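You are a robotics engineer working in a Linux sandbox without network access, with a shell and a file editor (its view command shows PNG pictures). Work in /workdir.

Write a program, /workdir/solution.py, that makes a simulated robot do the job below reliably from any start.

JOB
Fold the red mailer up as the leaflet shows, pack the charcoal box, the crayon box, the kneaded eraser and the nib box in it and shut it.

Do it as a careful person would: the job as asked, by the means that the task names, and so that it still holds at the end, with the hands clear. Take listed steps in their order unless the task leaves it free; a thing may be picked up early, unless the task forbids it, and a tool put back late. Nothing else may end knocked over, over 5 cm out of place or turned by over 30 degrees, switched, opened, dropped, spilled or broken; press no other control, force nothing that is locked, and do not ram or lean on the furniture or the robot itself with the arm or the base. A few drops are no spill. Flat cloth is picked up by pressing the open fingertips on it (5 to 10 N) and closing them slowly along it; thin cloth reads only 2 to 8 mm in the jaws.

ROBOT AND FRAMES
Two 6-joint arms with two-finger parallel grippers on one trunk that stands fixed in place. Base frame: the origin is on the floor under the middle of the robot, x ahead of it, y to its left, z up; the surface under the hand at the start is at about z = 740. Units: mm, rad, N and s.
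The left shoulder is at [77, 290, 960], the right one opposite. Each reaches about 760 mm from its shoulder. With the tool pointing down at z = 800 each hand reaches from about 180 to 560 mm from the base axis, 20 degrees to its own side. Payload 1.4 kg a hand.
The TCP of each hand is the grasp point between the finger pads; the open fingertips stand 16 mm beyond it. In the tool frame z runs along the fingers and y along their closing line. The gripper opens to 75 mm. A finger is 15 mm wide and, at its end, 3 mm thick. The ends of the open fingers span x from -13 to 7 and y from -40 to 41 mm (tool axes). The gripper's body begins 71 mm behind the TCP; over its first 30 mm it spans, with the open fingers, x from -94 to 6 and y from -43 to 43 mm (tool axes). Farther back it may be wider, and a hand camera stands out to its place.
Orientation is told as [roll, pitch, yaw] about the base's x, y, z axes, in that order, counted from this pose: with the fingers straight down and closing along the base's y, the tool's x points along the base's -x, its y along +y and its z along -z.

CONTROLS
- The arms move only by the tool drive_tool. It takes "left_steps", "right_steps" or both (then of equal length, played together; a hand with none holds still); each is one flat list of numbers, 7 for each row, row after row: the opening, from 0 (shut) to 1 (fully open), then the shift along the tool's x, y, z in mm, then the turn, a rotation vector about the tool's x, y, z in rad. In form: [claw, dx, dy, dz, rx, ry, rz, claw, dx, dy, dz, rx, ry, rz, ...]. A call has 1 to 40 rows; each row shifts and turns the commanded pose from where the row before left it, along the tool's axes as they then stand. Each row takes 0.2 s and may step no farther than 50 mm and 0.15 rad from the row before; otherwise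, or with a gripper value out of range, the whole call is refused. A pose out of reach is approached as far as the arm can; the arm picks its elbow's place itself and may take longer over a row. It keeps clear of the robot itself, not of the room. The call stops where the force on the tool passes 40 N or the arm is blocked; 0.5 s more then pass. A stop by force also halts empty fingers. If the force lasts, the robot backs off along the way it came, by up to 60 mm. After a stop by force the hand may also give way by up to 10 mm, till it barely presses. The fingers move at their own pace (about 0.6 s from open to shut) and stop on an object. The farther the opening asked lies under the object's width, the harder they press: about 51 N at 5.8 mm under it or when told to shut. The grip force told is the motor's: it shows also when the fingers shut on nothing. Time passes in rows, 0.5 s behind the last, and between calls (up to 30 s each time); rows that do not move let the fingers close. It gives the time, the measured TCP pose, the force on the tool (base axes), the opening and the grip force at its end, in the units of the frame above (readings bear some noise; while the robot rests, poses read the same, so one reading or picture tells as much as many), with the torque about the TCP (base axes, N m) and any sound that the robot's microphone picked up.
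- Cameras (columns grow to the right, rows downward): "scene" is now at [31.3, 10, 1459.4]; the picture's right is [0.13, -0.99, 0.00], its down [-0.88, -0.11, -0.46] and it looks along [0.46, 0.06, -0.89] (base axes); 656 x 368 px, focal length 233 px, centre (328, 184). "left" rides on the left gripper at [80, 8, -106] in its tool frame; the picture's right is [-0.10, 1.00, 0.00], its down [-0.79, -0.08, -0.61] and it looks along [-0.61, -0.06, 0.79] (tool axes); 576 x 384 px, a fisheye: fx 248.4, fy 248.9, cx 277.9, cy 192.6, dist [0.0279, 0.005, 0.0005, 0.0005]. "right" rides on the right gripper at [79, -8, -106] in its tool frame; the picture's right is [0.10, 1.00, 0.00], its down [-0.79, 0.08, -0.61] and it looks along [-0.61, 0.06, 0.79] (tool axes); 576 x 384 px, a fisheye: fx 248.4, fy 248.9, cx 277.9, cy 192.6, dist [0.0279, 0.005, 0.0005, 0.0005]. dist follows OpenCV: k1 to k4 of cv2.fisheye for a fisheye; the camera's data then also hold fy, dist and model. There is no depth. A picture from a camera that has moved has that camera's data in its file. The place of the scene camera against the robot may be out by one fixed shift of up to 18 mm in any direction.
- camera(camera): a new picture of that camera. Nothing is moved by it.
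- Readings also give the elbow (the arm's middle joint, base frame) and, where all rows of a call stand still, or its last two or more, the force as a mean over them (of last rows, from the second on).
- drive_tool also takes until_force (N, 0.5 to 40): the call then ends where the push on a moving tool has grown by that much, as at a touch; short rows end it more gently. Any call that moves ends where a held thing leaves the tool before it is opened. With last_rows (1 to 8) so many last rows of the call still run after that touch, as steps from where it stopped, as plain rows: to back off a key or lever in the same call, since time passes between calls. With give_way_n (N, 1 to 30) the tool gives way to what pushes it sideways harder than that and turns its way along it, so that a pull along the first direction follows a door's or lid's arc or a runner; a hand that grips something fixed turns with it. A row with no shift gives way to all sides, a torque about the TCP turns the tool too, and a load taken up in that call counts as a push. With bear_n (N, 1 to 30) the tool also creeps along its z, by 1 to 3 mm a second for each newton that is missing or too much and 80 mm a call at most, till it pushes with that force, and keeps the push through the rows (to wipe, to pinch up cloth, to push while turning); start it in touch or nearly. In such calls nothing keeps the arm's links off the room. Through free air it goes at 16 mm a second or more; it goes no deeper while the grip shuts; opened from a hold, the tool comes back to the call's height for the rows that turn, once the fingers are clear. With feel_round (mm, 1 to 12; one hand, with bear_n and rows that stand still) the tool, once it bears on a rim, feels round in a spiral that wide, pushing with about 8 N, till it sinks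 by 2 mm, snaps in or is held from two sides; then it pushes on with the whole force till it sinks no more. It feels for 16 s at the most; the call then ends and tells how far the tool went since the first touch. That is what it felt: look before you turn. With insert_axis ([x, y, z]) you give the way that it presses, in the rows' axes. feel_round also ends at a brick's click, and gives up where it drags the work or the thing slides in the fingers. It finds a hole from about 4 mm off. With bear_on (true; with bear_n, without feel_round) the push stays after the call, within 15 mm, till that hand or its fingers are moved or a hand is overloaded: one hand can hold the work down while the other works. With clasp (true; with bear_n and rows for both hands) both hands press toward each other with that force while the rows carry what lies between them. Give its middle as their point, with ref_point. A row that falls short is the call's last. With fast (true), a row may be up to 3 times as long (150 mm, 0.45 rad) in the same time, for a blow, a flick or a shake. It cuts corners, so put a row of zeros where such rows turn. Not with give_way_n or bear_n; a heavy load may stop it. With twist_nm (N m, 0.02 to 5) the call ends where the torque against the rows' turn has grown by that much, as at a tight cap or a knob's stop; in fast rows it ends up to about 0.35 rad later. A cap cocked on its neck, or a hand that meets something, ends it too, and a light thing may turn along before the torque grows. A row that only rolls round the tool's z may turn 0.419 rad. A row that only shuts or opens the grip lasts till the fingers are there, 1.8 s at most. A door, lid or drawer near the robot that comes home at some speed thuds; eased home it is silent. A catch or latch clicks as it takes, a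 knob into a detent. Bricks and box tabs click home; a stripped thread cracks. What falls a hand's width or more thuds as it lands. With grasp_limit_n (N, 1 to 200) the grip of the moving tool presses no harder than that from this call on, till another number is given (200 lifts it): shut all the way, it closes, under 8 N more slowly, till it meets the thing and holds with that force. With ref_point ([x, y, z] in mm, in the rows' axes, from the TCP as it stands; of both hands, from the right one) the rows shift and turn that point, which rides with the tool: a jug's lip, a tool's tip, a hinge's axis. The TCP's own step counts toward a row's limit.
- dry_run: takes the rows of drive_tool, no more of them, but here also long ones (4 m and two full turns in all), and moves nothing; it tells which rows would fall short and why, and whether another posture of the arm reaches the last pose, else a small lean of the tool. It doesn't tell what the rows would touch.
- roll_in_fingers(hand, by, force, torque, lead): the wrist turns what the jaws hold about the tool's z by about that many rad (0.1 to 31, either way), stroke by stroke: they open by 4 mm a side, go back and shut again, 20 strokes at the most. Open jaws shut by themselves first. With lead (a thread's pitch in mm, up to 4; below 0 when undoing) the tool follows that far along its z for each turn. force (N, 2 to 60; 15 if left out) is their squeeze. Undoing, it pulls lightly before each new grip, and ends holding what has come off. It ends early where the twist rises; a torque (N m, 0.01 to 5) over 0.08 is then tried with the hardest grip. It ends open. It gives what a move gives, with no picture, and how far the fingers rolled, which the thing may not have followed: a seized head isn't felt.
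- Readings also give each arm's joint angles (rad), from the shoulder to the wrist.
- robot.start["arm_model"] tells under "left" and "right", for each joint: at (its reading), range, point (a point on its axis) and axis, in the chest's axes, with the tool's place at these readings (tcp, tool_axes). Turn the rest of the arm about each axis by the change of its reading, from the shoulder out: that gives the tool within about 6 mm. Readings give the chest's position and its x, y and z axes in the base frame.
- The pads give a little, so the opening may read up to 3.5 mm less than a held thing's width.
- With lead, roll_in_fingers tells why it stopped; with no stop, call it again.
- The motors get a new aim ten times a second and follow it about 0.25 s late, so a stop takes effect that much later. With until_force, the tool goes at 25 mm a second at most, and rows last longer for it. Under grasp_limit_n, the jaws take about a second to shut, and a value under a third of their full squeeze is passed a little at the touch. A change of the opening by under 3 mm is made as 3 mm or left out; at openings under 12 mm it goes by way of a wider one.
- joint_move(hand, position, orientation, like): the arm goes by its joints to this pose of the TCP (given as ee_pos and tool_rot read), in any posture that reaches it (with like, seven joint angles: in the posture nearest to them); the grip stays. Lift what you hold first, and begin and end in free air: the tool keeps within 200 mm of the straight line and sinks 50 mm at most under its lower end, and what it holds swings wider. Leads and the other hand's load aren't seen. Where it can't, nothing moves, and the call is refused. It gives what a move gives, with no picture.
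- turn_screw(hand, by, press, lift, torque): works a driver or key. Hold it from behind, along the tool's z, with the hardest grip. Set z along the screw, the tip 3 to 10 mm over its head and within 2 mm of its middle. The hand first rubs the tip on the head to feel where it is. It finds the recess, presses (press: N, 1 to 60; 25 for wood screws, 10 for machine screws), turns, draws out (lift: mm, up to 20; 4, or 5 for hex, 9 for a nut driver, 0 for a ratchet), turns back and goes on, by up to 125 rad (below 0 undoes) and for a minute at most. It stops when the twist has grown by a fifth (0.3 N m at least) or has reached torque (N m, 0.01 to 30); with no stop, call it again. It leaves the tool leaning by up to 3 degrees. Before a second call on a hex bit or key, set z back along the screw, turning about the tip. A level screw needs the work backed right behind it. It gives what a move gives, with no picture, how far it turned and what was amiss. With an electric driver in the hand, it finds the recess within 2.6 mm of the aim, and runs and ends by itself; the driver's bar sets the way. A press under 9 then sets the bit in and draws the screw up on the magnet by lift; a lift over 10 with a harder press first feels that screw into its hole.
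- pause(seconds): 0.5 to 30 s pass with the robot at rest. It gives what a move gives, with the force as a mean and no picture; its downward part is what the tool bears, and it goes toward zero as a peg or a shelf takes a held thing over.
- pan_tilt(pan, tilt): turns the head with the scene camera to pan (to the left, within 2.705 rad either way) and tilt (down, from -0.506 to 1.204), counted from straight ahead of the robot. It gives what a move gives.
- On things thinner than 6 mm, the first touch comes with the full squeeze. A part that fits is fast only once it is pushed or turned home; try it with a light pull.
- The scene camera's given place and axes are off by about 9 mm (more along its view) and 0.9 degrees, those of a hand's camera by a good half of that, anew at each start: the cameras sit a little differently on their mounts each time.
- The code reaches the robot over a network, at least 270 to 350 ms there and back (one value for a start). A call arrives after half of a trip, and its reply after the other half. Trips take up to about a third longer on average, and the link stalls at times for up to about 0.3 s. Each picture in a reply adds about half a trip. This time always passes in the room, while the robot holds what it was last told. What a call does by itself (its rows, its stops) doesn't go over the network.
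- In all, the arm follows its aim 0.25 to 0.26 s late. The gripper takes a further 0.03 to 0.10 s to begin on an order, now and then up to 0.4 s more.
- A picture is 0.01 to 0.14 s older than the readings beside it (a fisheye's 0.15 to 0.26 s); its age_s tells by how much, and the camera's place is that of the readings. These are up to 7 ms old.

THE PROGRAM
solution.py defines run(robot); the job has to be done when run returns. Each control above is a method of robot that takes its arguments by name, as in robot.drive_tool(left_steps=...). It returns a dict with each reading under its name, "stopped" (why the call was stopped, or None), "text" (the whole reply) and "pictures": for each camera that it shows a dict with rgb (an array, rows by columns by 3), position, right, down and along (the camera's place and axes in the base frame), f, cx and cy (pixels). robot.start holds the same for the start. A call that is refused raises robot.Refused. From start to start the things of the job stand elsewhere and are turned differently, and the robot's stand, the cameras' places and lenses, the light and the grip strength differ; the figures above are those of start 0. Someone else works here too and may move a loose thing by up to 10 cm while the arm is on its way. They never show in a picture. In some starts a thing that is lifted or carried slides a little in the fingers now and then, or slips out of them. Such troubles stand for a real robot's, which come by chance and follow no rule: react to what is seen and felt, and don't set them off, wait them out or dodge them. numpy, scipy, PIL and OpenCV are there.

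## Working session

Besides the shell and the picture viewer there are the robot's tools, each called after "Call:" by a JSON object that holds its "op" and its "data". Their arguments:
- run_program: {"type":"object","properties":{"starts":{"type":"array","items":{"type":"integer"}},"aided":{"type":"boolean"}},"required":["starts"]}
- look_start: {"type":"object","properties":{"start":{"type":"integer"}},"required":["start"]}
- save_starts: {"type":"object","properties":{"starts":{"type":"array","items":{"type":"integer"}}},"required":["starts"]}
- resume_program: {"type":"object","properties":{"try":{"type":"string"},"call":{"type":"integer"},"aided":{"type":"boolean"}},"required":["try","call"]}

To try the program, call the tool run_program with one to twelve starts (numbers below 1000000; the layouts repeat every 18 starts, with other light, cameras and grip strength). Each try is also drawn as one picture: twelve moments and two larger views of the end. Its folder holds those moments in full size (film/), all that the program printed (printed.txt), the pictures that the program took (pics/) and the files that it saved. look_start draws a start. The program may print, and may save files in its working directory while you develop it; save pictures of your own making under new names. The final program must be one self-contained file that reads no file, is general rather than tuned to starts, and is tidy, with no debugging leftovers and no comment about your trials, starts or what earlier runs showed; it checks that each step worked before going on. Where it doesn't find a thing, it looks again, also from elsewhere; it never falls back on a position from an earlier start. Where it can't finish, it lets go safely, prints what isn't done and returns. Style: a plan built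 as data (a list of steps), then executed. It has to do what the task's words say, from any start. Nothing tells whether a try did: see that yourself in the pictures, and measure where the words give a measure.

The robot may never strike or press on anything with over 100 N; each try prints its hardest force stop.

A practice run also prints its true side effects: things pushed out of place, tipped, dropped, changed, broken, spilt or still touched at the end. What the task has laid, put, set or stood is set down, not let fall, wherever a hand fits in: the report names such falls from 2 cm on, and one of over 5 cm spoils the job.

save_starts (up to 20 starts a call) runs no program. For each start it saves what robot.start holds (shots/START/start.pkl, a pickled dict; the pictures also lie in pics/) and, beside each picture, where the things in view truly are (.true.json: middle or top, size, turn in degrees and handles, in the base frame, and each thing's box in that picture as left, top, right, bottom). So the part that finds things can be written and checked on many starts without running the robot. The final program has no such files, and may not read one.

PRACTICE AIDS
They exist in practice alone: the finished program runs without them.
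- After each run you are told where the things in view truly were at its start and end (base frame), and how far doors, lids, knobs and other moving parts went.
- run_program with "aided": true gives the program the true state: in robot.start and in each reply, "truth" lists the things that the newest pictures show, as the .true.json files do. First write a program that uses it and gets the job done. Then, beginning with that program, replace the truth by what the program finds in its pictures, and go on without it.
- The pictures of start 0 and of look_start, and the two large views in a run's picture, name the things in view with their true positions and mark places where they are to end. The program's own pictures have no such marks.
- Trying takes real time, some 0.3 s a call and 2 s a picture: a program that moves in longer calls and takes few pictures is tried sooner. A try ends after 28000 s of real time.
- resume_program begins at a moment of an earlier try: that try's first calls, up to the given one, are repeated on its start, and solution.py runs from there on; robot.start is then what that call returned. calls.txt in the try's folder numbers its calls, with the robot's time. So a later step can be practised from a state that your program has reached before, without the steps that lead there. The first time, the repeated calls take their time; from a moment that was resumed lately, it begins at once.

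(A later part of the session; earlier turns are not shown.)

```bash
cd /workdir && cat src/track.py src/job.py src/plan.py
```

```text
SURVEY_XS, SURVEY_YS = np.arange(100.0, 900.0, 4.0), np.arange(-460.0, 460.0, 4.0)
WATCHED = ('front', 'back', 'lid', 'tuck', 'wing L', 'wing R')


def panel_poses(box, angles):
    return box @ np.array(list(frames(angles).values()))


def hits(panels, eye, points):
    """For each panel and each line from an eye to a point, how far along it they meet (1 is at the point)."""
    back = np.linalg.inv(panels)
    start, ways = back[:, :3, :3] @ eye + back[:, :3, 3], back[:, :3, :3] @ (points - eye).T
    t = -start[:, 2:] / (ways[:, 2] + 1e-9)
    x, y = [np.clip(start[:, i, None] + t * ways[:, i] + MAP_REACH + 0.5, 0, 2 * MAP_REACH).astype(int) for i in (0, 1)]
    return np.where((PANEL_MAP[x, y] == 1 + np.arange(len(panels))[:, None]) & (t > 0), t, np.inf)


class Outline:
    """The mailer's edges that a view should show: where red ends, and cut edges that cross red card as stripes."""

    def __init__(self, view, panels):
        self.view, eye, own = view, view.camera[:3, 3], panels[RIM_PANEL]
        points, ways = [np.einsum('nij,nj->ni', own[:, :3, :3], v) for v in (RIM, RIM_WAYS)]
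        points, face = points + own[:, :3, 3], own[:, :3, 2]
        distance = np.linalg.norm(eye - points, axis=1)
        toward = (eye - points) / distance[:, None]
        beyond = np.cross(ways, face)
        facing, edge_on = np.sign((face * toward).sum(1))[:, None], (beyond * toward).sum(1)
        ways, outward = ways * facing, np.cross(ways * facing, toward)
        across = np.linalg.norm(outward, axis=1) + 1e-9
        before = hits(panels, eye, points - 1.5 * beyond)
        before[RIM_PANEL, np.arange(len(RIM))] = np.inf
        beside = hits(panels, eye, points + 1.8 * outward / across[:, None]).min(0)
        stripe = np.isfinite(beside)
        points = points + CARD / 2 * facing * ~stripe[:, None] * face
        pixels, normals = edge_normals(view.picture, apply(inv(view.camera), points), ways @ view.camera[:3, :3])
        keep = ((before.min(0) > 1) & (beside > 1 - 2.0 / distance) & (across > 0.3) & (distance > 110)
                & (toward @ view.camera[:3, 2] < -0.2) & (sample(view.clear, pixels) > 0.99)
                & (~stripe | (~RIM_CREASE & (edge_on > 0.3))))
        reach = 1.3 + stripe * view.picture['f'] * CARD / 2 * edge_on / across / distance
        self.probes = (reach[:, None] * np.where(stripe[:, None], [-1, 1, 0], [-1, -1, 1]))[keep]
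        self.points, self.pixels, self.normals, self.panel = points[keep], pixels[keep], normals[keep], RIM_PANEL[keep]

    def response(self, offsets):
        """How much less red the picture is at each edge than beside it, at offsets along the edge's normal."""
        t = self.probes[:, None, :] + offsets[:, None]
        reds = sample(self.view.reds, self.pixels[:, None, None] + t[..., None] * self.normals[:, None, None])
        return reds[:, :, :2].min(2) - reds[:, :, 2]

    def borne_out(self):
        return np.clip(self.response(np.array([-0.8, 0.0, 0.8]))[..., 1].max(1) / 0.12, 0, 1)

    def offsets(self, window):
        """How far off each edge is found, in pixels, and whether it is found."""
        t = np.arange(-window, window + 0.1, 0.2)
        fall, share = np.moveaxis(self.response(t), -1, 0)
        merit = fall * (share > 0.06) * (1 - 0.4 * (t / (window + 1)) ** 2)
        best = merit.argmax(1)
        return t[best], (merit.max(1) > 6) & (best > 0) & (best < len(t) - 1)

    def gradients(self):
        return np.column_stack([((self.view.pixels(self.points + 0.1 * e) - self.pixels) * self.normals).sum(1) / 0.1
                                for e in np.eye(3)])


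def evidence(views, box, angles):
    """For each edge point that the views should show: how well they bear it out, and its panel's number."""
    panels = panel_poses(box, angles)
    outlines = [Outline(view, panels) for view in views]
    return np.concatenate([o.borne_out() for o in outlines]), np.concatenate([o.panel for o in outlines])


def covered(view, panels):
    """The red area, in square centimetres, that the panels cover in a view, less twice the area that is not red."""
    mask = np.zeros(view.red.shape, np.uint8)
    pixels = view.pixels(np.einsum('nij,nj->ni', panels[RIM_PANEL, :3, :3], RIM) + panels[RIM_PANEL, :3, 3])
    for k in range(len(panels)):
        cv2.fillPoly(mask, [pixels[RIM_PANEL == k].round().astype(np.int32)], 1)
    scale = np.linalg.norm(view.camera[:3, 3] - panels[0, :3, 3]) / view.picture['f'] / 10
    return ((3 * view.red[mask > 0] - 2) * view.clear[mask > 0]).sum() * scale ** 2


def likeness(views, box, angles):
    return (evidence(views, box, angles)[0] - 0.4).sum() + 0.5 * sum(covered(v, panel_poses(box, angles)) for v in views)


def fit_mailer(views, box, angles, windows=(6, 4, 3, 2, 2)):
    """Refines the mailer's pose and creases; each camera may be turned a little, too."""
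    n = len(NAMES) + 5
    spread = np.r_[0.01, 0.01, 0.1, 15, 15, 0.5, np.full(n - 6, np.radians(4)),
                   np.repeat([0.003 if view.name in HANDS else 0.001 for view in views], 3)]
    x = np.zeros(len(spread))

    def state():
        return (box @ twist(x[:6]), {**angles, **{name: angles[name] + np.degrees(d) for name, d in zip(NAMES[1:], x[6:n])}},
                [view.turned(spin) for view, spin in zip(views, x[n:].reshape(-1, 3))])
    for window in windows:
        now, creases, turned = state()
        panels, rows, wanted = panel_poses(now, creases), [], []
        axes = np.array([T[:3, :3] @ PANELS[name][2] for name, T in zip(NAMES, panels)])[1:]
        hinges = np.array([apply(T, PANELS[name][1]) for name, T in zip(NAMES, panels)])[1:]
        for k, view in enumerate(turned):
            outline = Outline(view, panels)
            (off, found), g, p = outline.offsets(window if view.name in HANDS else 1 + window / 2), outline.gradients(), outline.points
            J = np.zeros((len(p), len(x)))
            J[:, :6] = np.hstack([np.cross(p - now[:3, 3], g) @ now[:3, :3], g @ now[:3, :3]])
            J[:, 6:n] = (np.cross(p[:, None] - hinges, g[:, None]) * axes).sum(2) * MOVED_BY[outline.panel]
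            J[:, n + 3 * k:n + 3 * k + 3] = -np.cross(p - view.camera[:3, 3], g) @ view.camera[:3, :3]
            rows.append(J[found])
            wanted.append(off[found] + J[found] @ x)
        J, wanted = np.vstack(rows), np.concatenate(wanted)
        for scale in (window, window / 2, window / 3, window / 4):
            weighed = J.T / (1 + ((wanted - J @ x) / scale) ** 2) / 0.7 ** 2
            x = np.linalg.solve(weighed @ J + np.diag(spread ** -2.0), weighed @ wanted)
    return state()


def find_mailer(view, box, angles, turns):
    """The mailer's rough pose, from the patch of table that it covers with red, and how well that matches."""
    eye, options = view.camera[:3, 3], []
    signs = view.at((2 * view.red - 1) * view.clear, table_grid(SURVEY_XS, SURVEY_YS, CARD))
    for yaw in place_of(box)[2] + np.radians(turns):
        shape = np.zeros((141, 141), np.uint8)
        for T, (*_, outline) in zip(panel_poses(on_table(*box[:2, 3], yaw), angles), PANELS.values()):
            sight = apply(T, outline) - eye
            patch = eye + sight * (TABLE + CARD - eye[2]) / sight[:, 2:] - box[:3, 3]
            cv2.fillPoly(shape, [(70 + patch[:, 1::-1] / 4).round().astype(np.int32)], 1)
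        pattern = 2 * shape.astype(np.float32) - cv2.dilate(shape, disc(6))
        score = cv2.filter2D(signs, -1, pattern / np.abs(pattern).sum(), borderType=cv2.BORDER_CONSTANT)
        i, j = np.unravel_index(score.argmax(), score.shape)
        options.append((score[i, j], SURVEY_XS[i], SURVEY_YS[j], yaw))
    return on_table(*max(options)[1:]), max(options)[0]


def follow(views, box, angles, creases):
    """The mailer's state, with some creases sought over their whole range, and the share of its edges borne out."""
    angles, turned = dict(angles), views
    for _ in range(3 if creases else 2):
        for name in creases:
            angles = max(({**angles, name: a, name.replace('top', 'inner'): a}
                          for a in (np.arange(-55, 92, 2.0) if name == 'lid' else np.arange(-15, 112, 3.0))),
                         key=lambda tried: likeness(turned, box, tried) - abs(tried[name] - angles[name]) / 40)
        fitted, found, turned = fit_mailer(views, box, angles)
        box = on_table(*place_of(fitted))
    angles.update({name: found[name] for name in (*WATCHED, *creases) if not name.startswith('top')})
    return evidence(turned, fitted, found)[0].mean(), box, angles


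def track(views, box, angles, creases):
    """Follows the mailer from its last state; where that fits badly, seeks its place and all its creases anew."""
    best = follow(views, box, angles, creases)
    for sought, least in ((creases, 0.8), ([name for name in NAMES[1:] if not name.startswith('inner')], 0.72)):
        if best[0] < least:
            rough = find_mailer(views[0], box, angles, range(0, 360, 4))[0]
            best = max([best] + [follow(views, at, angles, sought) for at in (rough, best[1])], key=lambda fit: fit[0])
    return best
BENCH = pose(None, (0, 0, TABLE))


def upright(camera):
    return tool(EZ, unit(np.asarray(camera) * [1, 1, 0]))


def toward_shoulder(hand, at):
    return unit([60.0 - at[0], 300.0 * SIDE[hand] - at[1], 0.0])


def easiest(options, least=0.06):
    """Of (merit, choice) pairs, the best choice."""
    merit, choice = max(options, key=lambda option: option[0], default=(-1.0, None))
    if merit < least:
        raise Trouble('it lies out of reach')
    return choice


class Job(Rig):
    """The arms together with what is known of the mailer: its pose and its creases' angles."""

    def __init__(self, robot):
        super().__init__(robot)
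        self.measured, self.box, self.angles = False, None, dict.fromkeys(PANELS, 0.0)
        self.holder, self.front_rest = None, 0.0
        self.items, self.packed, self.clicked = {}, set(), set()
        self.far = self.near = self.leftmost = None
        self.flaws = {'scene': np.zeros(6), **{hand: arm.flaws for hand, arm in self.arms.items()}}

    def shot(self, camera):
        return Shot(camera, self.robot.camera(camera=camera)['pictures'][camera], self.arms)

    def view(self, camera):
        return self.shot(camera).view(self.flaws)

    def outlooks(self):
        """Views from the head and the free hands: first from their places at the sides, then from elsewhere."""
        free = [hand for hand in HANDS if hand != self.holder]
        self.home(*free)
        for x, y, z in ((300, 420, 170), (450, 340, 220), (300, 230, 240), (340, 300, 160)):
            yield [self.view(camera) for camera in ('scene', *free)]
            spots = {hand: (x, y * SIDE[hand], z) for hand in free}
            self.travel({hand: [Way(upright(toward_shoulder(hand, at)), at, 0)] * 3 for hand, at in spots.items()}, 110, BENCH)

    def look(self, *creases):
        """Finds the mailer anew; the named creases may have moved far."""
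        for views in self.outlooks():
            share, box, angles = track(views, self.box, self.angles, creases)
            self.share = share
            if share > 0.6:
                self.views, self.box, self.angles = views, box, angles
                return
        raise Trouble('the mailer is not seen clearly')

    def lies_at(self, goal, within, degrees):
        return (np.linalg.norm(self.box[:3, 3] - goal[:3, 3]) < within
                and abs(place_of(inv(goal) @ self.box)[2]) < np.radians(degrees))

    def sideways(self):
        """Where the long walls are raised: with the front wall to the right and the lid to the left."""
        return placed(min(max(430.0, self.near + 150), self.far - 245), -75, 100)

    def facing(self):
        """Where the rest is done: with the front wall toward the robot."""
        return on_table(min(415.0, self.far - 195), 0, -np.pi / 2)

    def room(self, hand, ways, box=None):
        """The least ease of some ways, counting also the table's edge, the leaflet and the other hand's place."""
        least = np.inf
        for way in ways:
            T = (self.box if box is None else box) @ way.pose
            least = min(least, ease(hand, T))
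            if least < 0:
                break
            x, y, z = np.vstack(arm_parts(hand, T, 0)[:-2]).T
            edge = apply(T, TIP)[0] - self.near if way.at[2] < 10 else np.inf
            least = min(least, min(edge, self.far - (x - 0.15 * (z - TABLE)).max(), 220 + (y * SIDE[hand]).min()) / 100)
        return least

    def clear_height(self):
        return 50.0 if self.angles['front'] < 8 else 100.0

    def go(self, hand, *ways, speed=25.0, frame=None, **options):
        self.move({hand: ways}, speed, self.box if frame is None else frame, **options)

    def goal(self, hand):
        return self.arms[hand].goal.carried(inv(self.box))

    def where(self, hand, point=TIP):
        return apply(inv(self.box) @ self.arms[hand].now(), point)

    def travel(self, goals, height=0.0, frame=None, **options):
        """Takes hands through the air, no lower than a height, the wrists turning joint by joint."""
        paths = {}
        for hand, ways in goals.items():
            ways = [way.carried(self.box if frame is None else frame) for way in ways]
            ends = [self.arms[hand].goal.free().about(TIP), ways[0].about(TIP)]
            a, b = [way.but(max(0.0, TABLE + height - way.at[2]) * EZ) for way in ends]
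            qa, qb = [joints(hand, way.pose)[0] for way in (a, b)]
            paths[hand] = [a] + [b.but((1 - t) * (a.at - b.at), R=forward(hand, qa + t * (qb - qa))[:3, :3])
                                 for t in (0.25, 0.5, 0.75)] + [b] + ways
        self.move(paths, 40.0, **options)

    def home(self, *hands):
        ways = {hand: Way(upright(-EX), (340, 300 * SIDE[hand], TABLE + 160), 0) for hand in hands}
        away = {hand: [way] * 2 for hand, way in ways.items() if np.abs(self.arms[hand].goal.pose - way.pose).max() > 0.01}
        if away:
            self.travel(away, 110, np.eye(4))

    def stand_aside(self, *hands):
        self.travel({hand: [Way(upright(swung(-EX, EY, 45 * SIDE[hand])), (290, 440 * SIDE[hand], 200), 0)] * 3
                     for hand in hands or HANDS}, 110, BENCH)

    def bent(self, name, angle):
        """Notes where a crease springs back to from an angle."""
        self.angles[name] = max(self.angles[name], 0.68 * angle - 15)

    def hold_down(self, hand, R, at, force, height=90.0):
        way = Way(R, (*at, CARD), 14, -force * EZ, fingertip(R, -EZ, 14, 2.5))
        self.travel({hand: [way.free(70 * EZ), way.free(10 * EZ)]}, height)
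        self.go(hand, way.free(-3 * EZ), way, speed=4)

    def let_up(self, hand, shift=70 * EZ):
        way = self.goal(hand)
        self.go(hand, way.free(), way.free(6 * EZ), way.free(14 * EZ), way.free(shift))
Step = namedtuple('Step', 'name act creases done tries')


def bent(crease, least):
    return lambda job: job.angles[crease] >= least


PLAN = [
    Step('find the mailer and measure the arms', measure_arms, [], lambda job: job.measured, 3),
    Step('find the things to pack', find_items, [], lambda job: job.leftmost, 2),
    Step('make room', park, [], lambda job: not misplaced(job), 8),
    Step('slide the mailer round', slide_round, list(SPOTS), lambda job: job.lies_at(job.sideways(), 15, 7), 16),
    Step("lift the front wall's edge", partial(lift_edge, name='front', hand='right'), ['front'], bent('front', LIFTED), 5),
    Step("lift the lid's edge", partial(lift_edge, name='tuck', hand='left'), ['tuck'], bent('tuck', LIFTED), 5),
    Step('draw the back wall up', draw_back_up, ['back', 'lid', 'tuck'], bent('back', 25), 3),
    Step('raise the back wall', raise_back, ['back', 'lid', 'back ear L', 'back ear R'], bent('back', 72), 3),
    Step('raise the front wall', raise_front, ['front'], bent('front', 38), 3),
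    Step('turn the front wall to the robot', turn_round, [], partial(can_hold, s=1), 4),
    *[Step('fold the %s %s ear in' % (WORKER[s], wall), partial(fold_ear, s=s, wall=wall), [wall + ' ear' + TAG[s]],
           bent(wall + ' ear' + TAG[s], 65), 3) for s in (1, -1) for wall in ('front', 'back')],
    *[Step('roll the %s wall in' % WORKER[s], partial(fold_side, s=s), ['outer' + TAG[s], 'top' + TAG[s]],
           lambda job, s=s: s in job.clicked, 1) for s in (-1, 1)],
    Step("fold the lid's tuck flap", partial(tip_tuck, s=1), ['lid', 'tuck'], bent('tuck', 68), 3),
    *[Step("fold the lid's %s wing" % WORKER[s], partial(fold_wing, s=s), ['lid', 'wing' + TAG[s]],
           bent('wing' + TAG[s], 83), 3) for s in (1, -1)],
    *[Step('pack the ' + name, partial(pack, name=name), [], lambda job, name=name: name in job.packed, 4)
      for name in SLOTS],
    Step('shut the lid', partial(shut, s=1), ['lid', 'tuck'], bent('lid', 79), 1),
]


def back_off(job):
    """Eases off, opens the jaws a little and draws both hands back along their fingers and to their sides."""
    for hand in sorted(HANDS, key=lambda hand: hand == job.holder):
        arm = job.arms[hand]
        way = arm.here(arm.goal.opening)
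        opened = way.but(opening=arm.width + 20)
        with suppress(Trouble):
            job.move({hand: [way, opened, opened, opened.but(-45 * way.R[:, 2])]}, 10, grasp_limit_n=200)
        with suppress(Trouble):
            job.home(hand)
            job.settle(hand)
    if job.holder:
        job.holder, job.angles['front'] = None, job.front_rest


def attempt(job, step, act):
    try:
        act(job)
    except Trouble as trouble:
        print('%s: %s' % (step.name, trouble))
        job.tell([f.name + ':%d' % f.lineno for f in traceback.extract_tb(trouble.__traceback__)][1:5])
        back_off(job)


def carry_out(job, step):
    """Tries a step till it is seen to be done; tells whether it is."""
    for _ in range(step.tries):
        if job.views and step.done(job):
            break
        job.begin(step)
        if job.views or not job.measured:
            attempt(job, step, step.act)
        if job.measured and not job.views:
            attempt(job, step, lambda job: job.look(*step.creases))
    return job.views and step.done(job)


def run(robot):
    job = Job(robot)
    for number, step in enumerate(PLAN):
        if not carry_out(job, step):
            back_off(job)
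            print('Not done: ' + '; '.join(step.name for step in PLAN[number:]))
            return
    print('The mailer is folded, packed and shut.')
```

```bash
cd /workdir && cat src/walls.py src/flap.py src/arm.py
```

```text
LIFTED = 9.0


def pry(job, grip):
    """Tips a flat flap up by its edge while the other finger bears on the card beyond its crease."""
    hand, wide, shut = grip.hand, grip.length + 22, grip.length - 2
    anchor = fingertip(grip.tool(90), -grip.out, grip.length + 11)

    def way(angle, opening, press=0.0, torque=0.0, push=0.0):
        return Way(grip.tool(angle), grip.hinge - 11 * grip.out + EZ, opening, -press * EZ - push * grip.out, anchor,
                   torque * grip.axis)
    job.travel({hand: [way(86.5, wide).but(50 * EZ), way(86.5, wide).but(10 * EZ)]}, 50)
    job.go(hand, way(86.5, wide).but(-3 * EZ), way(86.5, wide, 22, -300), speed=3)
    job.go(hand, *[way(86.5, shut, 22, -300, 3.5)] * 2, grasp_limit_n=16)
    job.note('closed', hand)
    job.go(hand, *[way(angle, shut, 22, min(160, 12 * (angle - 90)), 3.5)
                   for angle in (*range(88, 112, 2), 120, 127)], speed=3)
    job.note('pry', hand)
    job.bent(grip.name, 42)
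    last = job.goal(hand).but(opening=70)
    job.go(hand, last, last.free(), last.free(10 * EZ), last.free(60 * EZ, R=grip.tool(100)), speed=10,
           grasp_limit_n=200)


def take(job, grip):
    """Slips one finger under a flap that stands a little off the table and pinches it; tells how deep."""
    hand, R = grip.hand, grip.tool(PINCH_ANGLE)
    edge = grip.hinge + grip.length * grip.along(job.angles[grip.name])
    depth = min(24.0, (edge[2] - 4.5) / grip.along(PINCH_ANGLE)[2] + 2)

    def way(shift, opening):
        return Way(R, edge + (depth - 2) * R[:, 2] + shift, opening, point=fingertip(R, grip.out, opening))
    above = [way(22 * grip.out + 50 * EZ, 22), way(22 * grip.out + 8 * EZ, 22)]
    under = [way(22 * grip.out, 22), way(-3 * grip.out, 22), *[way(-3 * grip.out + EZ, 9)] * 3, *[way(3 * EZ, 0)] * 3]
    job.travel({hand: above}, 50)
    job.go(hand, *under, *[grip.way(PINCH_ANGLE, depth)] * 2, speed=4)
    job.note('taken', hand, 'scene')
    if not pinched(job, hand):
        raise Trouble('the flap was missed')
    return depth


def carries(job, poses):
    """The cheapest way to slide the flat blank through poses, flap by flap: its merit, first grip and first stretch."""
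    best = [(0.0, None)] * (len(poses) - 1) + [(100.0, None)]
    for i, name in product(range(len(poses) - 2, -1, -1), SPOTS):
        lifted = job.angles[name] >= LIFTED
        for grip in grips(name):
            least = min(0.4, job.room(grip.hand, grip.ways_to_take() + grip.ways_to_pry() * (not lifted), poses[i]))
            for j in range(i + 1, len(poses)):
                least = least > 0.03 and min(least, job.room(grip.hand, grip.ways_to_slide(), poses[j]))
                if least < 0.03:
                    break
                cost = (1 if lifted or name in ('front', 'tuck') else 2) + (0.25 / least) ** 2 + grip.lean / 300
                best[i] = max(best[i], (best[j][0] - cost, (grip, poses[i + 1:j + 1])), key=lambda plan: plan[0])
    return best[0]


def best_carry(job):
    goal = job.sideways()
    nearer = pose(None, -50 * EX) @ goal
    routes = slide(job.box, goal), slide(job.box, goal, 1.0), slide(job.box, nearer) + slide(nearer, goal)
    return easiest(carries(job, [job.box] + route) for route in routes)


def slide_round(job):
    """Lifts a flap of the flat blank, or, with that done, slides the blank by it as far as is best."""
    grip, path = best_carry(job)
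    if job.angles[grip.name] < LIFTED:
        pry(job, grip)
    else:
        depth = take(job, grip)
        held = grip.way(SLIDE_ANGLE, depth, press=1, torque=100)
        job.move({grip.hand: [held.carried(box) for box in [job.box] + path]}, 14)
        job.box = path[-1]
        job.note('slid', grip.hand, 'scene')
        job.bent(grip.name, SLIDE_ANGLE)
        let_go(job, grip, SLIDE_ANGLE - 8, depth, 52)
    job.look(grip.name)


def pinched(job, hand):
    return 1.0 < job.arms[hand].width < 5.0


def let_go(job, grip, angle, depth, opening=30.0):
    job.go(grip.hand, grip.way(angle, depth), *[grip.way(angle, depth, opening)] * 2, speed=8)
    job.go(grip.hand, grip.way(angle, -35, opening))


def pinch(job, grip, depth, height=90.0):
    """Takes a flap that stands clear of the table."""
    angle = job.angles[grip.name]
    job.travel({grip.hand: [grip.way(angle, -30, 32), grip.way(angle, -5, 32)]}, height)
    job.go(grip.hand, grip.way(angle, depth, 32), *[grip.way(angle, depth)] * 3, speed=7)


def best_grip(job, name, hand):
    return easiest((min(0.4, job.room(hand, g.ways_to_take() + g.ways_to_pry())) - g.lean / 300 - abs(g.hinge[0]) / 1000, g)
                   for g in grips(name, [hand]))


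def lift_edge(job, name, hand):
    pry(job, best_grip(job, name, hand))


def hold_floor(job, y):
    job.hold_down('right', tool(swung(-EY, EZ, 43), -EX, 15), (0, y), 20)


def draw_back_up(job):
    """Draws the lid up by its flap, taut, so that it is the back wall's crease that gives."""
    def way(grip, angle, depth, share=0.0, opening=0.0):
        T = frames({'back': angle, 'lid': 5 * share})['lid'] @ pose(None, -CARD / 2 * EZ)
        tuck = np.interp(angle, (0, 20, 50, 100), (PINCH_ANGLE, 26, 16, -28)) - 5 * share
        return grip.way(tuck, depth, opening).carried(T).but(force=5 * share * swung(EY, EZ, angle + 22))
    grip = easiest((min(0.4, job.room('left', g.ways_to_take()), *[ease('left', job.box @ way(g, a, 15).pose) for a in (50, 96)])
                    - g.lean / 300 - abs(g.hinge[0]) / 1000, g) for g in grips('tuck', ['left']))
    hold_floor(job, 0)
    depth = take(job, grip)
    job.go('left', *[way(grip, angle, depth, min(1, angle / 20)) for angle in range(12, 97, 12)], speed=12)
    job.note('drawn', 'left', 'scene')
    job.bent('back', 96)
    job.go('left', way(grip, 85, depth, 0.7), way(grip, 70, depth, 0.4), way(grip, 52, depth),
           *[way(grip, 52, depth, opening=40)] * 2, way(grip, 52, -30, opening=40), way(grip, 25, -40, opening=40), speed=14)
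    job.let_up('right', 80 * swung(-EY, EZ, 50))


def lid_point(angle, radius, x=0.0):
    """A point on the outer face of the back wall and lid while they stand in one plane."""
    return np.array([x, 51.6, CARD / 2]) + radius * swung(EY, EZ, angle) - CARD / 2 * swung(EY, EZ, angle + 90)


def raise_back(job):
    def way(angle, radius, slope, share=1.0):
        R = tool(swung(EY, EZ, slope), -EX, 15)
        return Way(R, lid_point(angle, radius), 0, share * 210 / radius * swung(EY, EZ, angle + 90),
                   fingertip(R, -EY, 0, 2.5))
    hold_floor(job, -33)
    job.travel({'left': [way(8, 170, 42, 0)]}, 50)
    job.go('left', way(13, 80, 42, 0), way(20, 46, 42, 0), way(35, 41, 42, 0), speed=14)
    job.note('under', 'left', 'scene')
    job.go('left', way(55, 41, 42, 0), way(72, 42, 42, 0.2), way(90, 43, 46, 0.7), way(110, 43, 52), speed=6)
    job.note('110', 'left', 'scene')
    job.go('left', way(128, 43, 56), way(145, 43, 60, 2), way(164, 42, 64, 2.8), speed=6)
    job.robot.pause(seconds=12)
    job.note('164', 'left')
    job.bent('back', 146)
    job.go('left', way(145, 44, 60, 0.7), way(125, 44, 54, 0.3), way(100, 44, 50, 0), way(70, 45, 45, 0),
           way(35, 90, 45, 0), speed=10)
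    job.let_up('right', 80 * swung(-EY, EZ, 50))


def raise_front(job):
    grip = best_grip(job, 'front', 'right')
    depth = take(job, grip)
    job.go(grip.hand, *[grip.way(angle, depth, press=2, torque=200) for angle in (60, 80, 97)], speed=6)
    job.robot.pause(seconds=4)
    job.note('97', grip.hand, grip.hand, 'scene')
    job.go(grip.hand, grip.way(76, depth), speed=6)
    job.bent('front', 100)
    let_go(job, grip, 52, depth)
CORNER = TIP + 6.0 * EX
MIDDLE = np.array([0.0, 35.0, 0.0])
PINCH_ANGLE, SLIDE_ANGLE = 42.0, 70.0


def swung(a, b, degrees):
    return np.cos(np.radians(degrees)) * np.asarray(a) + np.sin(np.radians(degrees)) * np.asarray(b)


def tool(back, camera, lean=0.0):
    """Tool axes with the wrist toward back, then leaned toward the side that the camera is on."""
    z = -swung(back, camera, lean)
    y = unit(np.cross(z, camera))
    return np.column_stack([np.cross(y, z), y, z])


def fingertip(R, toward, opening, outside=0.0):
    """The tool point at the corner of the finger that lies toward a direction."""
    return CORNER + (opening / 2 + outside) * np.sign(R[:, 1] @ toward) * EY


def ease(hand, T):
    """How well an arm holds a pose: the room in its joints, and between its wrist and the stand's plate."""
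    q, room = joints(hand, T)
    _, axes, at = chain(hand, q)
    balls = np.array([at[3], (at[2] + at[3]) / 2, at[4] + 60 * SIDE[hand] * axes[4], at[4],
                      *apply(T, [(85, 0, -120), (-70, 0, -85)])])
    gap = np.hypot(np.maximum(balls[:, 0] - 150, 0), np.maximum(np.abs(balls[:, 2] - 872) - 23, 0))
    return min(room, (gap - [52, 46, 46, 36, 27, 46]).min() / 100)


def placed(x, y, degrees):
    """The box's pose with the blank's middle at x, y, turned from where the lid points straight ahead."""
    return on_table(x, y, np.radians(degrees - 90)) @ pose(None, -MIDDLE)


def slide(start, end, haste=2.5):
    """Poses of the box on its way from one to another, turning about the blank's middle."""
    a, b = apply(start, MIDDLE), apply(end, MIDDLE)
    spin = rotvec(end[:3, :3] @ start[:3, :3].T)
    count = 1 + int(max(np.linalg.norm(spin) / 0.13, np.linalg.norm(b - a) / 30))
    return [pose(turn(t * spin) @ start[:3, :3], a + min(1.0, haste * t) * (b - a)) @ pose(None, -MIDDLE)
            for t in np.linspace(0, 1, count + 1)[1:]]


class Grip:
    """A way for one hand to take a flap whose crease lies on the table."""

    def __init__(self, hand, name, hinge, length, camera, lean):
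        self.hand, self.name, self.length, self.lean = hand, name, length, lean
        self.hinge, self.axis = np.array([*hinge, CARD / 2]), PANELS[name][2]
        self.out, self.camera = np.cross(EZ, self.axis), camera * self.axis

    def along(self, angle):
        return swung(self.out, EZ, angle)

    def tool(self, angle):
        return tool(self.along(angle), self.camera, self.lean)

    def way(self, angle, depth, opening=0.0, press=0.0, torque=0.0):
        lever = (self.length - depth) * self.along(angle)
        return Way(self.tool(angle), self.hinge + lever, opening, -press * EZ, CORNER,
                   torque * self.axis + press * np.cross(lever, EZ))

    def ease(self, box, angles, depth=15.0):
        return min(ease(self.hand, box @ self.way(angle, depth).pose) for angle in angles)

    def ways_to_take(self):
        edge = self.hinge + self.length * self.out
        return [Way(self.tool(PINCH_ANGLE), edge + 15 * self.out, 0), self.way(PINCH_ANGLE, 15)]

    def ways_to_slide(self):
        return [self.way(SLIDE_ANGLE, 20), self.way(SLIDE_ANGLE - 8, -35)]

    def ways_to_pry(self):
        return [Way(self.tool(angle), self.hinge + radius * self.out + z * EZ, 0)
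                for angle, radius, z in ((82, -11, 0), (90, 55, 0), (90, 25, 60), (128, 20, 18))]


SPOTS = {'front': ([(-40, -51.6), (40, -51.6)], 52.1), 'tuck': ([(-35, 203.8), (0, 203.8), (35, 203.8)], 45.6),
         **{name + tag: ([(s * x, y)], length) for tag, s in ((' L', -1), (' R', 1)) for name, x, y, length in (
             ('front ear', 94.8, -73, 46.7), ('back ear', 94.8, 73, 46.7), ('wing', 86.9, 164, 43.1))}}


def grips(name, hands=HANDS):
    hinges, length = SPOTS[name]
    return [Grip(hand, name, hinge + 4 * camera * PANELS[name][2][:2], length, camera, lean)
            for hand in hands for hinge in hinges for camera in (-1, 1) for lean in (0, 18, 32)]
TIP = np.array([0.0, 0.0, 16.0])
LAG = np.array([4.8, 6.0, 9.0, 6.8, 7.3, 6.2]) * 1e-3
LAG_BY_LOAD = np.array([0.0, 0.85, 0.0, 2.0, 4.0, 0.0]) * 1e-3


class Trouble(Exception):
    """A step could not be done."""


class Way:
    """A waypoint: the tool's turn, where a point of it is, the jaws' opening and the force put on things there."""

    def __init__(self, R, at, opening, force=(0, 0, 0), point=TIP, torque=(0, 0, 0)):
        self.R, self.opening = R, float(opening)
        self.at, self.force, self.point, self.torque = [np.array(v, float) for v in (at, force, point, torque)]
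        self.pose = pose(R, self.at - R @ self.point)

    def but(self, shift=0.0, **changes):
        kept = dict(R=self.R, at=self.at + shift, opening=self.opening, force=self.force, point=self.point,
                    torque=self.torque)
        return Way(**{**kept, **changes})

    def free(self, shift=0.0, **changes):
        return self.but(shift, **{'force': (0, 0, 0), 'torque': (0, 0, 0), **changes})

    def carried(self, T):
        R = T[:3, :3]
        return Way(R @ self.R, apply(T, self.at), self.opening, R @ self.force, self.point, R @ self.torque)

    def about(self, point):
        lever = self.R @ (self.point - point)
        return self.but(-lever, point=point, torque=self.torque + np.cross(lever, self.force))

    def toward(self, other, t):
        start = self.about(other.point)
        at, force, torque = [(1 - t) * getattr(start, k) + t * getattr(other, k) for k in ('at', 'force', 'torque')]
        return Way(self.R @ turn(t * rotvec(self.R.T @ other.R)), at, other.opening, force, other.point, torque)

    def rows_to(self, other, speed):
        start = self.about(other.point)
        return 1 + int(max(np.linalg.norm(other.at - start.at) / speed,
                           np.linalg.norm(rotvec(self.R.T @ other.R)) / min(0.11, 0.04 + speed / 200),
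                           np.linalg.norm((other.force - self.force) * [1, 1, 0.4]) / 1.3,
                           abs(other.opening - self.opening) / 20))


class Arm:
    """Turns true tool poses into rows for the motors, allowing for the arm's flaws and its joints' friction."""

    def __init__(self, hand, reply):
        self.hand = hand
        self.flaws = FLAW_MEAN.copy()
        self.heading = np.zeros(6)
        self.read(reply)
        self.rest(self.reading, 75.0)
        self.mount = inv(self.reading) @ camera_pose(reply['pictures'][hand])

    def read(self, reply):
        self.reading = read_pose(reply, self.hand)
        self.q = joints(self.hand, self.reading)[0]
        self.width = reply[self.hand + '_grip_width']

    def rest(self, command, opening):
        """Starts afresh from where the hand has come to rest."""
        self.command, self.aim = command, self.q
        self.goal = self.here(opening)

    def trail(self):
        return joints(self.hand, self.command)[0] - self.q

    def load(self):
        return gravity(self.hand, self.q) - STIFFNESS * self.trail()

    def now(self):
        return true_pose(self.hand, self.flaws, self.q, self.load())

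    def here(self, opening, point=TIP):
        T = self.now()
        return Way(T[:3, :3], apply(T, point), opening, point=point)

    def felt(self, point=TIP):
        """The force that a point of the tool puts on what it touches, from how far the joints trail."""
        J = jacobian(self.hand, self.q)
        J = (J[:3] + np.cross(J[3:].T, self.reading[:3, :3] @ point).T) / 1e3
        friction = LAG + LAG_BY_LOAD * np.abs(self.load())
        return np.linalg.lstsq((J / (STIFFNESS * friction)).T, self.trail() / friction - 0.8 * self.heading,
                               rcond=None)[0]

    def solve(self, way):
        """Motor angles that truly give this waypoint, their room to the limits, and the lead the command needs."""
        wrench = np.r_[way.force, way.about(np.zeros(3)).torque] / 1e3
        q, room = joints(self.hand, way.pose)
        for _ in range(3):
            push, weight = jacobian(self.hand, q).T @ wrench, gravity(self.hand, q)
            lead = push / STIFFNESS + self.heading * (LAG + LAG_BY_LOAD * np.abs(weight - push))
            truly = true_pose(self.hand, self.flaws, q, weight - STIFFNESS * lead)
            q, room = joints(self.hand, way.pose @ inv(truly) @ forward(self.hand, q))
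        return q, room, lead

    def row(self, way):
        self.heading = np.clip(self.heading + (self.solve(way)[0] - self.aim) / 0.003, -1, 1)
        self.aim, _, lead = self.solve(way)
        command = forward(self.hand, self.aim + lead)
        step = inv(self.command) @ command
        shift, spin = step[:3, 3], rotvec(step[:3, :3])
        share = 1 / max(1.0, np.linalg.norm(shift) / 49.0, np.linalg.norm(spin) / 0.148)
        self.command, self.goal = self.command @ pose(turn(share * spin), share * shift), way
        return [min(1.0, max(0.0, way.opening / 75.0)), *(share * shift), *(share * spin)]


class Rig:
    """Both arms, driven together along waypoints."""

    def __init__(self, robot):
        self.robot = robot
        self.arms = {hand: Arm(hand, robot.start) for hand in HANDS}
        self.heard, self.views = '', []

    def read(self, reply):
        """Takes in the reply to a move, which outdates the last views."""
        self.heard, self.views = self.heard + reply['text'], []
        for arm in self.arms.values():
            arm.read(reply)
        return reply

    def move(self, paths, speed=25.0, frame=np.eye(4), **options):
        """Takes each hand through its waypoints, the n-th ones together; speed is in mm a row."""
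        last, rows = {hand: self.arms[hand].goal for hand in paths}, []
        for k in range(max(map(len, paths.values()))):
            ahead = {hand: path[min(k, len(path) - 1)].carried(frame) for hand, path in paths.items()}
            n = max(last[hand].rows_to(ahead[hand], speed) for hand in paths)
            rows += [{hand: last[hand].toward(ahead[hand], (i + 1) / n) for hand in paths} for i in range(n)]
            last = ahead
        for hand in paths:
            if min(self.arms[hand].solve(row[hand])[1] for row in rows) < -0.01:
                raise Trouble('the %s hand cannot reach far enough' % hand)
        while rows:
            rows = rows[self.play(rows[:40], options):]

    def play(self, rows, options):
        """Sends rows to the robot and tells how many of them it ran."""
        steps, commands = {hand + '_steps': [] for hand in rows[0]}, []
        for row in rows:
            for hand, way in row.items():
                steps[hand + '_steps'] += map(float, self.arms[hand].row(way))
            commands.append({hand: arm.command for hand, arm in self.arms.items()})
        reply = self.read(self.robot.drive_tool(**steps, **options))
        why, short = reply['stopped'] or '', re.search(r'out of reach.*?row (\d+)', reply['text'])
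        if not (why or short):
            return len(rows)
        pressing = {hand: [arm.goal] for hand, arm in self.arms.items() if hand not in rows[0] and arm.goal.force.any()}
        for hand, arm in self.arms.items():
            arm.rest(arm.reading if why else commands[int(short.group(1)) - 1][hand], arm.goal.opening)
        row = re.search(r'row (\d+)', why)
        if 'left the tool' not in why:
            raise Trouble('a move was cut short: ' + (why or 'out of reach'))
        if pressing:
            self.move(pressing)
        return max(1, int(row.group(1))) if row else len(rows)

    def settle(self, hand):
        """Sends a hand that is in free air outright to the pose that its rows should have added up to."""
        command = self.arms[hand].command
        with suppress(self.robot.Refused):
            self.read(self.robot.joint_move(hand=hand, position=command[:3, 3].tolist(),
                                            orientation=Rot.from_matrix(command[:3, :3] @ DOWN).as_euler('xyz').tolist()))
```

```bash
cd /workdir && cat src/model.py src/shape.py src/eyes.py tools/trk.py src/devjob.py
```

```text
TABLE, CARD = 740.0, 3.0


def mirrored(half):
    return half + [(-x, y) for x, y in half[::-1]]


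def blank():
    """The mailer's panels, flat: name -> parent, point on the crease, crease axis, outline."""
    panels = {
        'floor': (None, (0, 0), EX, mirrored([(98.2, -51.6), (98.2, 51.6)])),
        'front': ('floor', (0, -51.6), -EX,
                  mirrored([(4, -93.6), (9, -97.5), (10.5, -103.7), (94.8, -103.7), (94.8, -51.6)])),
        'back': ('floor', (0, 51.6), EX, mirrored([(94.8, 51.6), (94.8, 104.5)])),
        'lid': ('back', (0, 104.5), EX, mirrored([(86.9, 104.5), (86.9, 203.8)])),
        'tuck': ('lid', (0, 203.8), EX,
                 mirrored([(82.3, 203.8), (81.6, 232.0), (77.5, 241.0), (69.5, 247.3), (60.0, 249.4)])),
    }
    ear = [(94.8, 54.7), (138.0, 54.7), (141.5, 58.0), (141.5, 85.9), (115.4, 100.8), (94.8, 101.5)]
    for tag, s in (('L', -1), ('R', 1)):
        for name, parent, crease, outline in (
                ('front ear', 'front', 94.8, [(x, -y) for x, y in ear[::-1]]),
                ('back ear', 'back', 94.8, ear),
                ('outer', 'floor', 98.2, [(98.2, -52.6), (151.2, -52.6), (151.2, 52.6), (98.2, 52.6)]),
                ('top', 'outer ' + tag, 151.2, [(151.2, -48.8), (158.2, -48.6), (158.2, 48.6), (151.2, 48.8)]),
                ('inner', 'top ' + tag, 158.2, [(158.2, -48.6), (207.9, -45.5), (207.9, 45.5), (158.2, 48.6)]),
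                ('wing', 'lid', 86.9, [(86.9, 107.5), (99.3, 109.6), (113.4, 121.4), (130.0, 147.4),
                                       (130.0, 181.0), (86.9, 196.4)])):
            panels[name + ' ' + tag] = (parent, (s * crease, 0), -s * EY, [(s * x, y) for x, y in outline[::s]])
    return {name: (parent, np.array([*at, 0.0]), axis, np.array([(x, y, 0.0) for x, y in outline]))
            for name, (parent, at, axis, outline) in panels.items()}


PANELS = blank()


def frames(angles):
    """Each panel's flat coordinates -> the box's axes (origin on the table), for crease angles in degrees."""
    out = {}
    for name, (parent, at, axis, _) in PANELS.items():
        if parent is None:
            out[name] = pose(None, (0, 0, CARD / 2))
        else:
            R = turn(axis * np.radians(angles.get(name, 0.0)))
            out[name] = out[parent] @ pose(R, at - R @ at)
    return out


def on_table(x, y, yaw):
    return pose(turn(yaw * EZ), (x, y, TABLE))


def place_of(T):
    return np.array([T[0, 3], T[1, 3], np.arctan2(T[1, 0], T[0, 0])])


def along_outline(outline, step, margin):
    """Points along a panel's outline, and the outline's direction at each."""
    points, ways = [], []
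    for a, b in zip(outline, np.roll(outline, -1, 0)):
        length = np.linalg.norm(b - a)
        if length > 2 * margin:
            t = np.linspace(margin, length - margin, int(length / step) + 2)
            points.append(a + t[:, None] * (b - a) / length)
            ways.append(np.tile((b - a) / length, (len(t), 1)))
    return np.vstack(points), np.vstack(ways)


def rims():
    """Points round every panel of the flat blank: place, direction, the panel's number, and whether card ends there."""
    points, ways = zip(*[along_outline(outline, 5.0, 3.0) for *_, outline in PANELS.values()])
    owners = np.repeat(np.arange(len(PANELS)), list(map(len, points)))
    points, ways = np.vstack(points), np.vstack(ways)
    cut = np.array([all(cv2.pointPolygonTest(outline[:, :2].astype(np.float32), (float(x), float(y)), True) < -3.5
                        for *_, outline in PANELS.values()) for x, y, _ in points + 5.0 * np.cross(ways, EZ)])
    crease = np.any([(np.abs(np.cross(points - at, axis)[:, 2]) < 0.3) & np.isin(owners, [k, NAMES.index(parent)])
                     for k, (parent, at, axis, _) in enumerate(PANELS.values()) if parent], 0)
    return points, ways, owners, cut, crease


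def panel_map():
    """The number of the panel, counted from 1, at each millimetre of the flat blank."""
    numbers = np.zeros((2 * MAP_REACH + 1, 2 * MAP_REACH + 1), np.uint8)
    for k, (*_, outline) in enumerate(PANELS.values()):
        cv2.fillPoly(numbers, [(outline[:, 1::-1] + MAP_REACH).round().astype(np.int32)], k + 1)
    return numbers


def hangs_on(name):
    return [name] + hangs_on(PANELS[name][0]) if name else []


NAMES, MAP_REACH = list(PANELS), 260
RIM, RIM_WAYS, RIM_PANEL, RIM_OPEN, RIM_CREASE = rims()
PANEL_MAP = panel_map()
MOVED_BY = np.array([[crease in hangs_on(name) for crease in NAMES[1:]] for name in NAMES])
FLAT_EDGES = RIM[RIM_OPEN] + CARD * EZ, RIM_WAYS[RIM_OPEN]
def block(xs, ys, zs):
    return np.array([(x, y, z) for x in xs for y in ys for z in zs], float)


def rod(a, b, radius):
    u = unit(np.cross(b - a, [0.3, 0.5, 0.1]))
    v = np.cross(unit(b - a), u)
    return np.array([end + radius * (np.cos(t) * u + np.sin(t) * v)
                     for end in (a, b) for t in np.arange(8) * np.pi / 4])


def hand_parts(hand, width):
    """The hand as the corners of convex parts, in tool axes."""
    cuts = [(16, -6, 7, 2.5), (0, -17, 7.5, 4), (-24, -38, 9, 10), (-36, -55, 9.5, 15), (-47, -94, 10, 20),
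            (-64, -94, 10, 24)]
    parts = [np.vstack([block((x0, x1), (s * width / 2, s * (width / 2 + thick)), [z]) for z, x0, x1, thick in pair])
             for s in (-1, 1) for pair in zip(cuts, cuts[1:])]
    y = 8 * SIDE[hand]
    return parts + [block((-94, 10), (-43, 43), (-82, -55)), block((-94, -70), (-18, 18), (-112, -82)),
                    rod(np.array([-44, 0, -82]), np.array([-44, 0, -195]), 31),
                    block((-20, 72), (y - 8, y + 8), (-126, -114)), block((68, 100), (y - 15, y + 15), (-136, -104))]


def arm_parts(hand, T, width):
    """The hand, wrist and arm as convex parts in the base frame."""
    _, axes, at = chain(hand, joints(hand, T)[0])
    out = SIDE[hand] * axes[4]
    return [apply(T, part) for part in hand_parts(hand, width)] + [
        rod(at[4] + 25 * out, at[4] + 90 * out, 32), rod(at[3] - 36 * axes[3], at[3] + 36 * axes[3], 36),
        rod(at[3], at[4] + 60 * out, 30), rod(at[2], at[3], 68), rod(at[1], at[2], 60)]
def sample(image, pixels):
    if not len(pixels):
        return np.zeros(pixels.shape[:-1] + image.shape[2:], np.float32)
    flat = np.asarray(pixels, np.float32).reshape(len(pixels), -1, 2)
    return cv2.remap(image, flat, None, cv2.INTER_LINEAR).reshape(pixels.shape[:-1] + image.shape[2:])


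def slopes(f, x, steps):
    r = f(x)
    return r, np.column_stack([(f(x + d) - r) / s for d, s in zip(np.diag(steps), steps)])


def disc(radius):
    return cv2.getStructuringElement(cv2.MORPH_ELLIPSE, (2 * radius + 1, 2 * radius + 1))


def table_grid(xs, ys, height):
    return np.dstack([*np.meshgrid(xs, ys, indexing='ij'), np.full((len(xs), len(ys)), TABLE + height)])


class View:
    """A picture, its camera's true pose, and which of its pixels the robot does not hide."""

    def __init__(self, name, picture, camera):
        self.name, self.picture, self.camera = name, picture, camera
        self.rgb = picture['rgb'].astype(np.float32)
        r, g, b = cv2.split(self.rgb)
        self.redness = r - (g + b) / 2
        r, g, b = cv2.split(cv2.GaussianBlur(self.rgb, (0, 0), 0.8))
        self.red = ((r > 1.45 * g + 6) & (r > 1.35 * b + 6) & (g - b < 0.2 * (r - b) + 4)).astype(np.float32)
        self.reds = np.dstack([r - g, (r - g) / (r + g + 10)])
        rows, columns = np.indices(r.shape)
        rim = 278 if 'dist' in picture else np.inf
        self.clear = (np.hypot(columns - picture['cx'], rows - picture['cy']) < rim).astype(np.float32)

    def pixels(self, points):
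        return project(self.picture, apply(inv(self.camera), points))

    def turned(self, spin):
        other = copy.copy(self)
        other.camera = self.camera @ pose(turn(spin))
        return other

    def hide(self, parts, margin):
        mask = np.zeros(self.clear.shape, np.uint8)
        for part in parts:
            p = apply(inv(self.camera), (part[:, None] + part).reshape(-1, 3) / 2)
            p = p[p[:, 2] > 0.1 * np.linalg.norm(p, axis=1)]
            if len(p):
                cv2.fillConvexPoly(mask, cv2.convexHull(project(self.picture, p).round().astype(np.int32)), 1)
        self.clear *= 1 - cv2.dilate(mask, disc(margin))

    def at(self, image, points):
        return sample(image, self.pixels(points))

    def red_ends(self, pixels, normals, window):
        """For each pixel, the sharpest end of red along its outward normal, and whether there is one."""
        t = np.arange(-window - 3, window + 3.1, 0.25)
        profile = sample(self.redness, pixels[:, None] + t[None, :, None] * normals[:, None])
        fall = -4 * gaussian_filter1d(profile, 5, axis=1, order=1)[:, 12:-12]
        best = fall.argmax(1)
        found = pixels + (t[12:-12][best] - 0.25)[:, None] * normals
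        good = (fall.max(1) > 4) & (best > 0) & (best < fall.shape[1] - 1)
        return found, good & (sample(self.clear, found) > 0.99) & (sample(self.clear, pixels) > 0.99)


def with_lens(picture, lens):
    return dict(picture, cx=picture['cx'] + lens[0], cy=picture['cy'] + lens[1], f=picture['f'] + lens[2],
                fy=picture.get('fy', picture['f']) + lens[2])


def edge_normals(picture, points, ways):
    pixels = project(picture, points)
    d = project(picture, points + 0.5 * ways) - pixels
    return pixels, np.column_stack([-d[:, 1], d[:, 0]]) / np.maximum(np.linalg.norm(d, axis=1), 1e-9)[:, None]


class Shot:
    """A picture together with the arms' readings when it was taken."""

    def __init__(self, name, picture, arms):
        self.name, self.picture = name, picture
        self.states = {hand: (arm.q, arm.load(), arm.width) for hand, arm in arms.items()}
        if name in arms:
            self.mount = arms[name].mount
            self.states[name] = (joints(name, camera_pose(picture) @ inv(self.mount))[0], *self.states[name][1:])

    def camera(self, flaws):
        if self.name not in HANDS:
            return camera_pose(self.picture) @ twist(flaws)
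        return true_pose(self.name, flaws, *self.states[self.name][:2]) @ twist(flaws[24:30]) @ self.mount

    def view(self, flaws):
        own = flaws[self.name]
        view = View(self.name, with_lens(self.picture, own[30:]) if self.name in HANDS else self.picture, self.camera(own))
        for hand, (q, load, width) in self.states.items():
            parts = arm_parts(hand, true_pose(hand, flaws[hand], q, load), width)
            view.hide(parts[:13] if hand == self.name else parts, 7 if self.name in HANDS else 4)
        return view
import sys;sys.path.insert(0,'/workdir/tools')
from data import *
import time
g={};use(g,'kin','cam','model','calib','shape','eyes','track','arm','flap','job','survey');globals().update({k:v for k,v in g.items() if k!='FLAWS'})
def draw(views,box,ang,sc=2):
    ims=[]
    for v in views:
        o=Outline(v,panel_poses(box,ang));b=o.borne_out();k=sc*(2 if v.name=='scene' else 1)
        c=np.median(o.pixels,0) if len(b) else np.array([288,192]);x0,y0=c-np.array([288,224])/k
        im=cv2.warpAffine(v.picture['rgb'][:,:,::-1]*(0.6+.4*v.clear[...,None]),np.array([[k,0,-k*x0],[0,k,-k*y0]]),(576,448),flags=cv2.INTER_CUBIC).clip(0,255).astype(np.uint8)
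        for p,q in zip(o.pixels,b): cv2.circle(im,tuple(((p-[x0,y0])*k*16).round().astype(int)),16,(0,255,0) if q>.5 else (255,128,0),-1,cv2.LINE_AA,4)
        ims.append(im if v.name=='scene' else im[::-1,::-1])
    return ims
def survey_run(n):
    d,log,_=load(n);sh,fl,box=pickle.load(open(d+'/shots.pkl','rb'))
    T=[t for l in log for t in l[2].get('truth',[])];m=[t for t in T if t['name']=='red mailer'][0]
    off=box@inv(on_table(*m['centre'][:2],np.radians(m['yaw'])))
    return [as_shot(g,x) for x in sh],fl,box,truth(g,T,off)
import traceback,time as _time
SHORT={'front wall':'front','back wall':'back','lid':'lid','lid tuck flap':'tuck','tuck flap':'tuck'}
for _t,_n in (('L','left'),('R','right')):
    SHORT.update({_n+' '+k:v+' '+_t for k,v in {'front ear':'front ear','back ear':'back ear','outer wall':'outer','wall top':'top','inner wall':'inner','lid wing':'wing'}.items()})
class Dev(Job):
    def __init__(s,robot):
        Job.__init__(s,robot); s.r=robot; s.off=None; s.true=None; s.ang={}; s.things={}; s.fresh=set(); s.shots=[]; s.looks=[]; s.step=0; s.told={}
        if RESUME:
            st=_pk.loads(RESUME)
            for h,d in st.pop('arms').items(): d['goal']=Way(*d['goal']);s.arms[h].__dict__.update(d)
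            s.__dict__.update(st)
    def n(s): return FIRST+len(s.r.log)-1
    def tell(s,*a): print('   ',*a)
    def tell_seek(s,name,views,merit,place):
        e=(place_of(inv(s.off@s.things[name])@place)*[1,1,57.3]) if name in s.things and s.off is not None else np.zeros(3);e[2]=(e[2]+90)%180-90
        if merit<0.75 or np.abs(e).max()>5: print('    seek',name,[v.name[0] for v in views],round(merit,2),place_of(place).round(1),'err',e.round())
    def begin(s,step):
        s.step=PLAN.index(step);s.r.states[s.n()]=s.state()
        print('==',s.n(),step.name,'t=%d'%[l[2]['time_s'] for l in s.r.log if 'time_s' in l[2]][-1])
    def state(s):
        st={k:v for k,v in s.__dict__.items() if k not in('r','robot','arms','views','shots','looks','heard')}
        st['arms']={h:dict(a.__dict__,goal=(a.goal.R,a.goal.at,a.goal.opening,a.goal.force,a.goal.point,a.goal.torque)) for h,a in s.arms.items()}
        return _pk.dumps(st)
    def move(s,*a,**k):
        n=len(s.heard)
        try: Job.move(s,*a,**k)
        finally:
            ex=[l for l in s.heard[n:].replace('time_s','\ntime_s').split('\n') if l and not l.startswith(('left_','right_','left joints','right joints','chest','head','time','stops so'))]
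            if ex: print('%4d TEXT'%s.n(),[l[:75] for l in ex])
            s.r.states[s.n()]=s.state()
    def shot(s,c):
        x=Job.shot(s,c);s.shots.append((s.n(),dict(x.__dict__,picture=dict(x.picture,rgb=cv2.imencode('.png',x.picture['rgb'])[1]))))
        for t in s.r.log[-1][2].get('truth',[]):
            if t['name']=='red mailer': s.true=on_table(*t['centre'][:2],np.radians(t['yaw'])); s.m=t
            elif 'now' in t: n=SHORT.get(t['name'][11:],t['name'][11:]);s.ang[n]=t['now'];s.fresh.add(n)
            elif 'centre' in t and 'yaw' in t: s.things[t['name']]=on_table(*t['centre'][:2],np.radians(t['yaw']))
        return x
    def truly(s):
        if s.true is None: return print()
        if s.off is None: s.off=s.box@inv(s.true)
        new={k:v for k,v in s.ang.items() if abs(v-s.told.get(k,0))>2.5};s.told.update(new)
        print(' | true',(place_of(inv(s.box)@s.off@s.true)*[1,1,57.3]).round().astype(int),'z %d tilt %d'%(s.m['centre'][2]-741,s.m['tilt']) if s.m['tilt'] else '',{k:round(v) for k,v in new.items()} or '')
    def note(s,tag,h,*cams):
        a=s.arms[h];g=s.goal(h)
        print('%4d'%s.n(),tag,h[0],'off',(s.where(h,g.point)-g.at).round().astype(int),'F',(s.box[:3,:3].T@a.felt(g.point)).round().astype(int),'w',a.width,end='')
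        if 'truth' in s.r.start:
            for c in dict.fromkeys(cams or [h]): s.shot(c)
        s.truly()
    def look(s,*creases):
        s.fresh=set();before=(s.box.copy(),dict(s.angles));s.share=-1
        try: Job.look(s,*creases)
        finally:
            s.looks.append((s.n(),len(s.views),before,creases,s.box.copy(),dict(s.angles),{k:s.ang[k] for k in s.fresh}))
            print('%4d look q %.2f moved'%(s.n(),s.share),(place_of(inv(before[0])@s.box)*[1,1,57.3]).round().astype(int),{k:round(s.angles[k]) for k in s.angles if k in creases or abs(s.angles[k]-before[1][k])>2.5} or '',
                  *['ERR %s %+d'%(k,s.angles[k]-s.ang[k]) for k in s.fresh if k in (*WATCHED,*creases) and abs(s.angles[k]-s.ang[k])>4],end='');s.truly()
            s.r.states[s.n()]=s.state()
def run(robot):
    robot=Logged(robot);job=Dev(robot)
    try:
        if RESUME: job.look()
        for step in PLAN[job.step:LAST]:
            if not carry_out(job,step): print('FAILED',step.name);back_off(job);break
        else: print('DONE')
    except Exception: print(traceback.format_exc()[-1200:])
    finally:
        print('cpu',round(_time.process_time()));robot.dump();_pk.dump((job.shots,job.looks,job.flaws,job.off),open('shots.pkl','wb'))
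```

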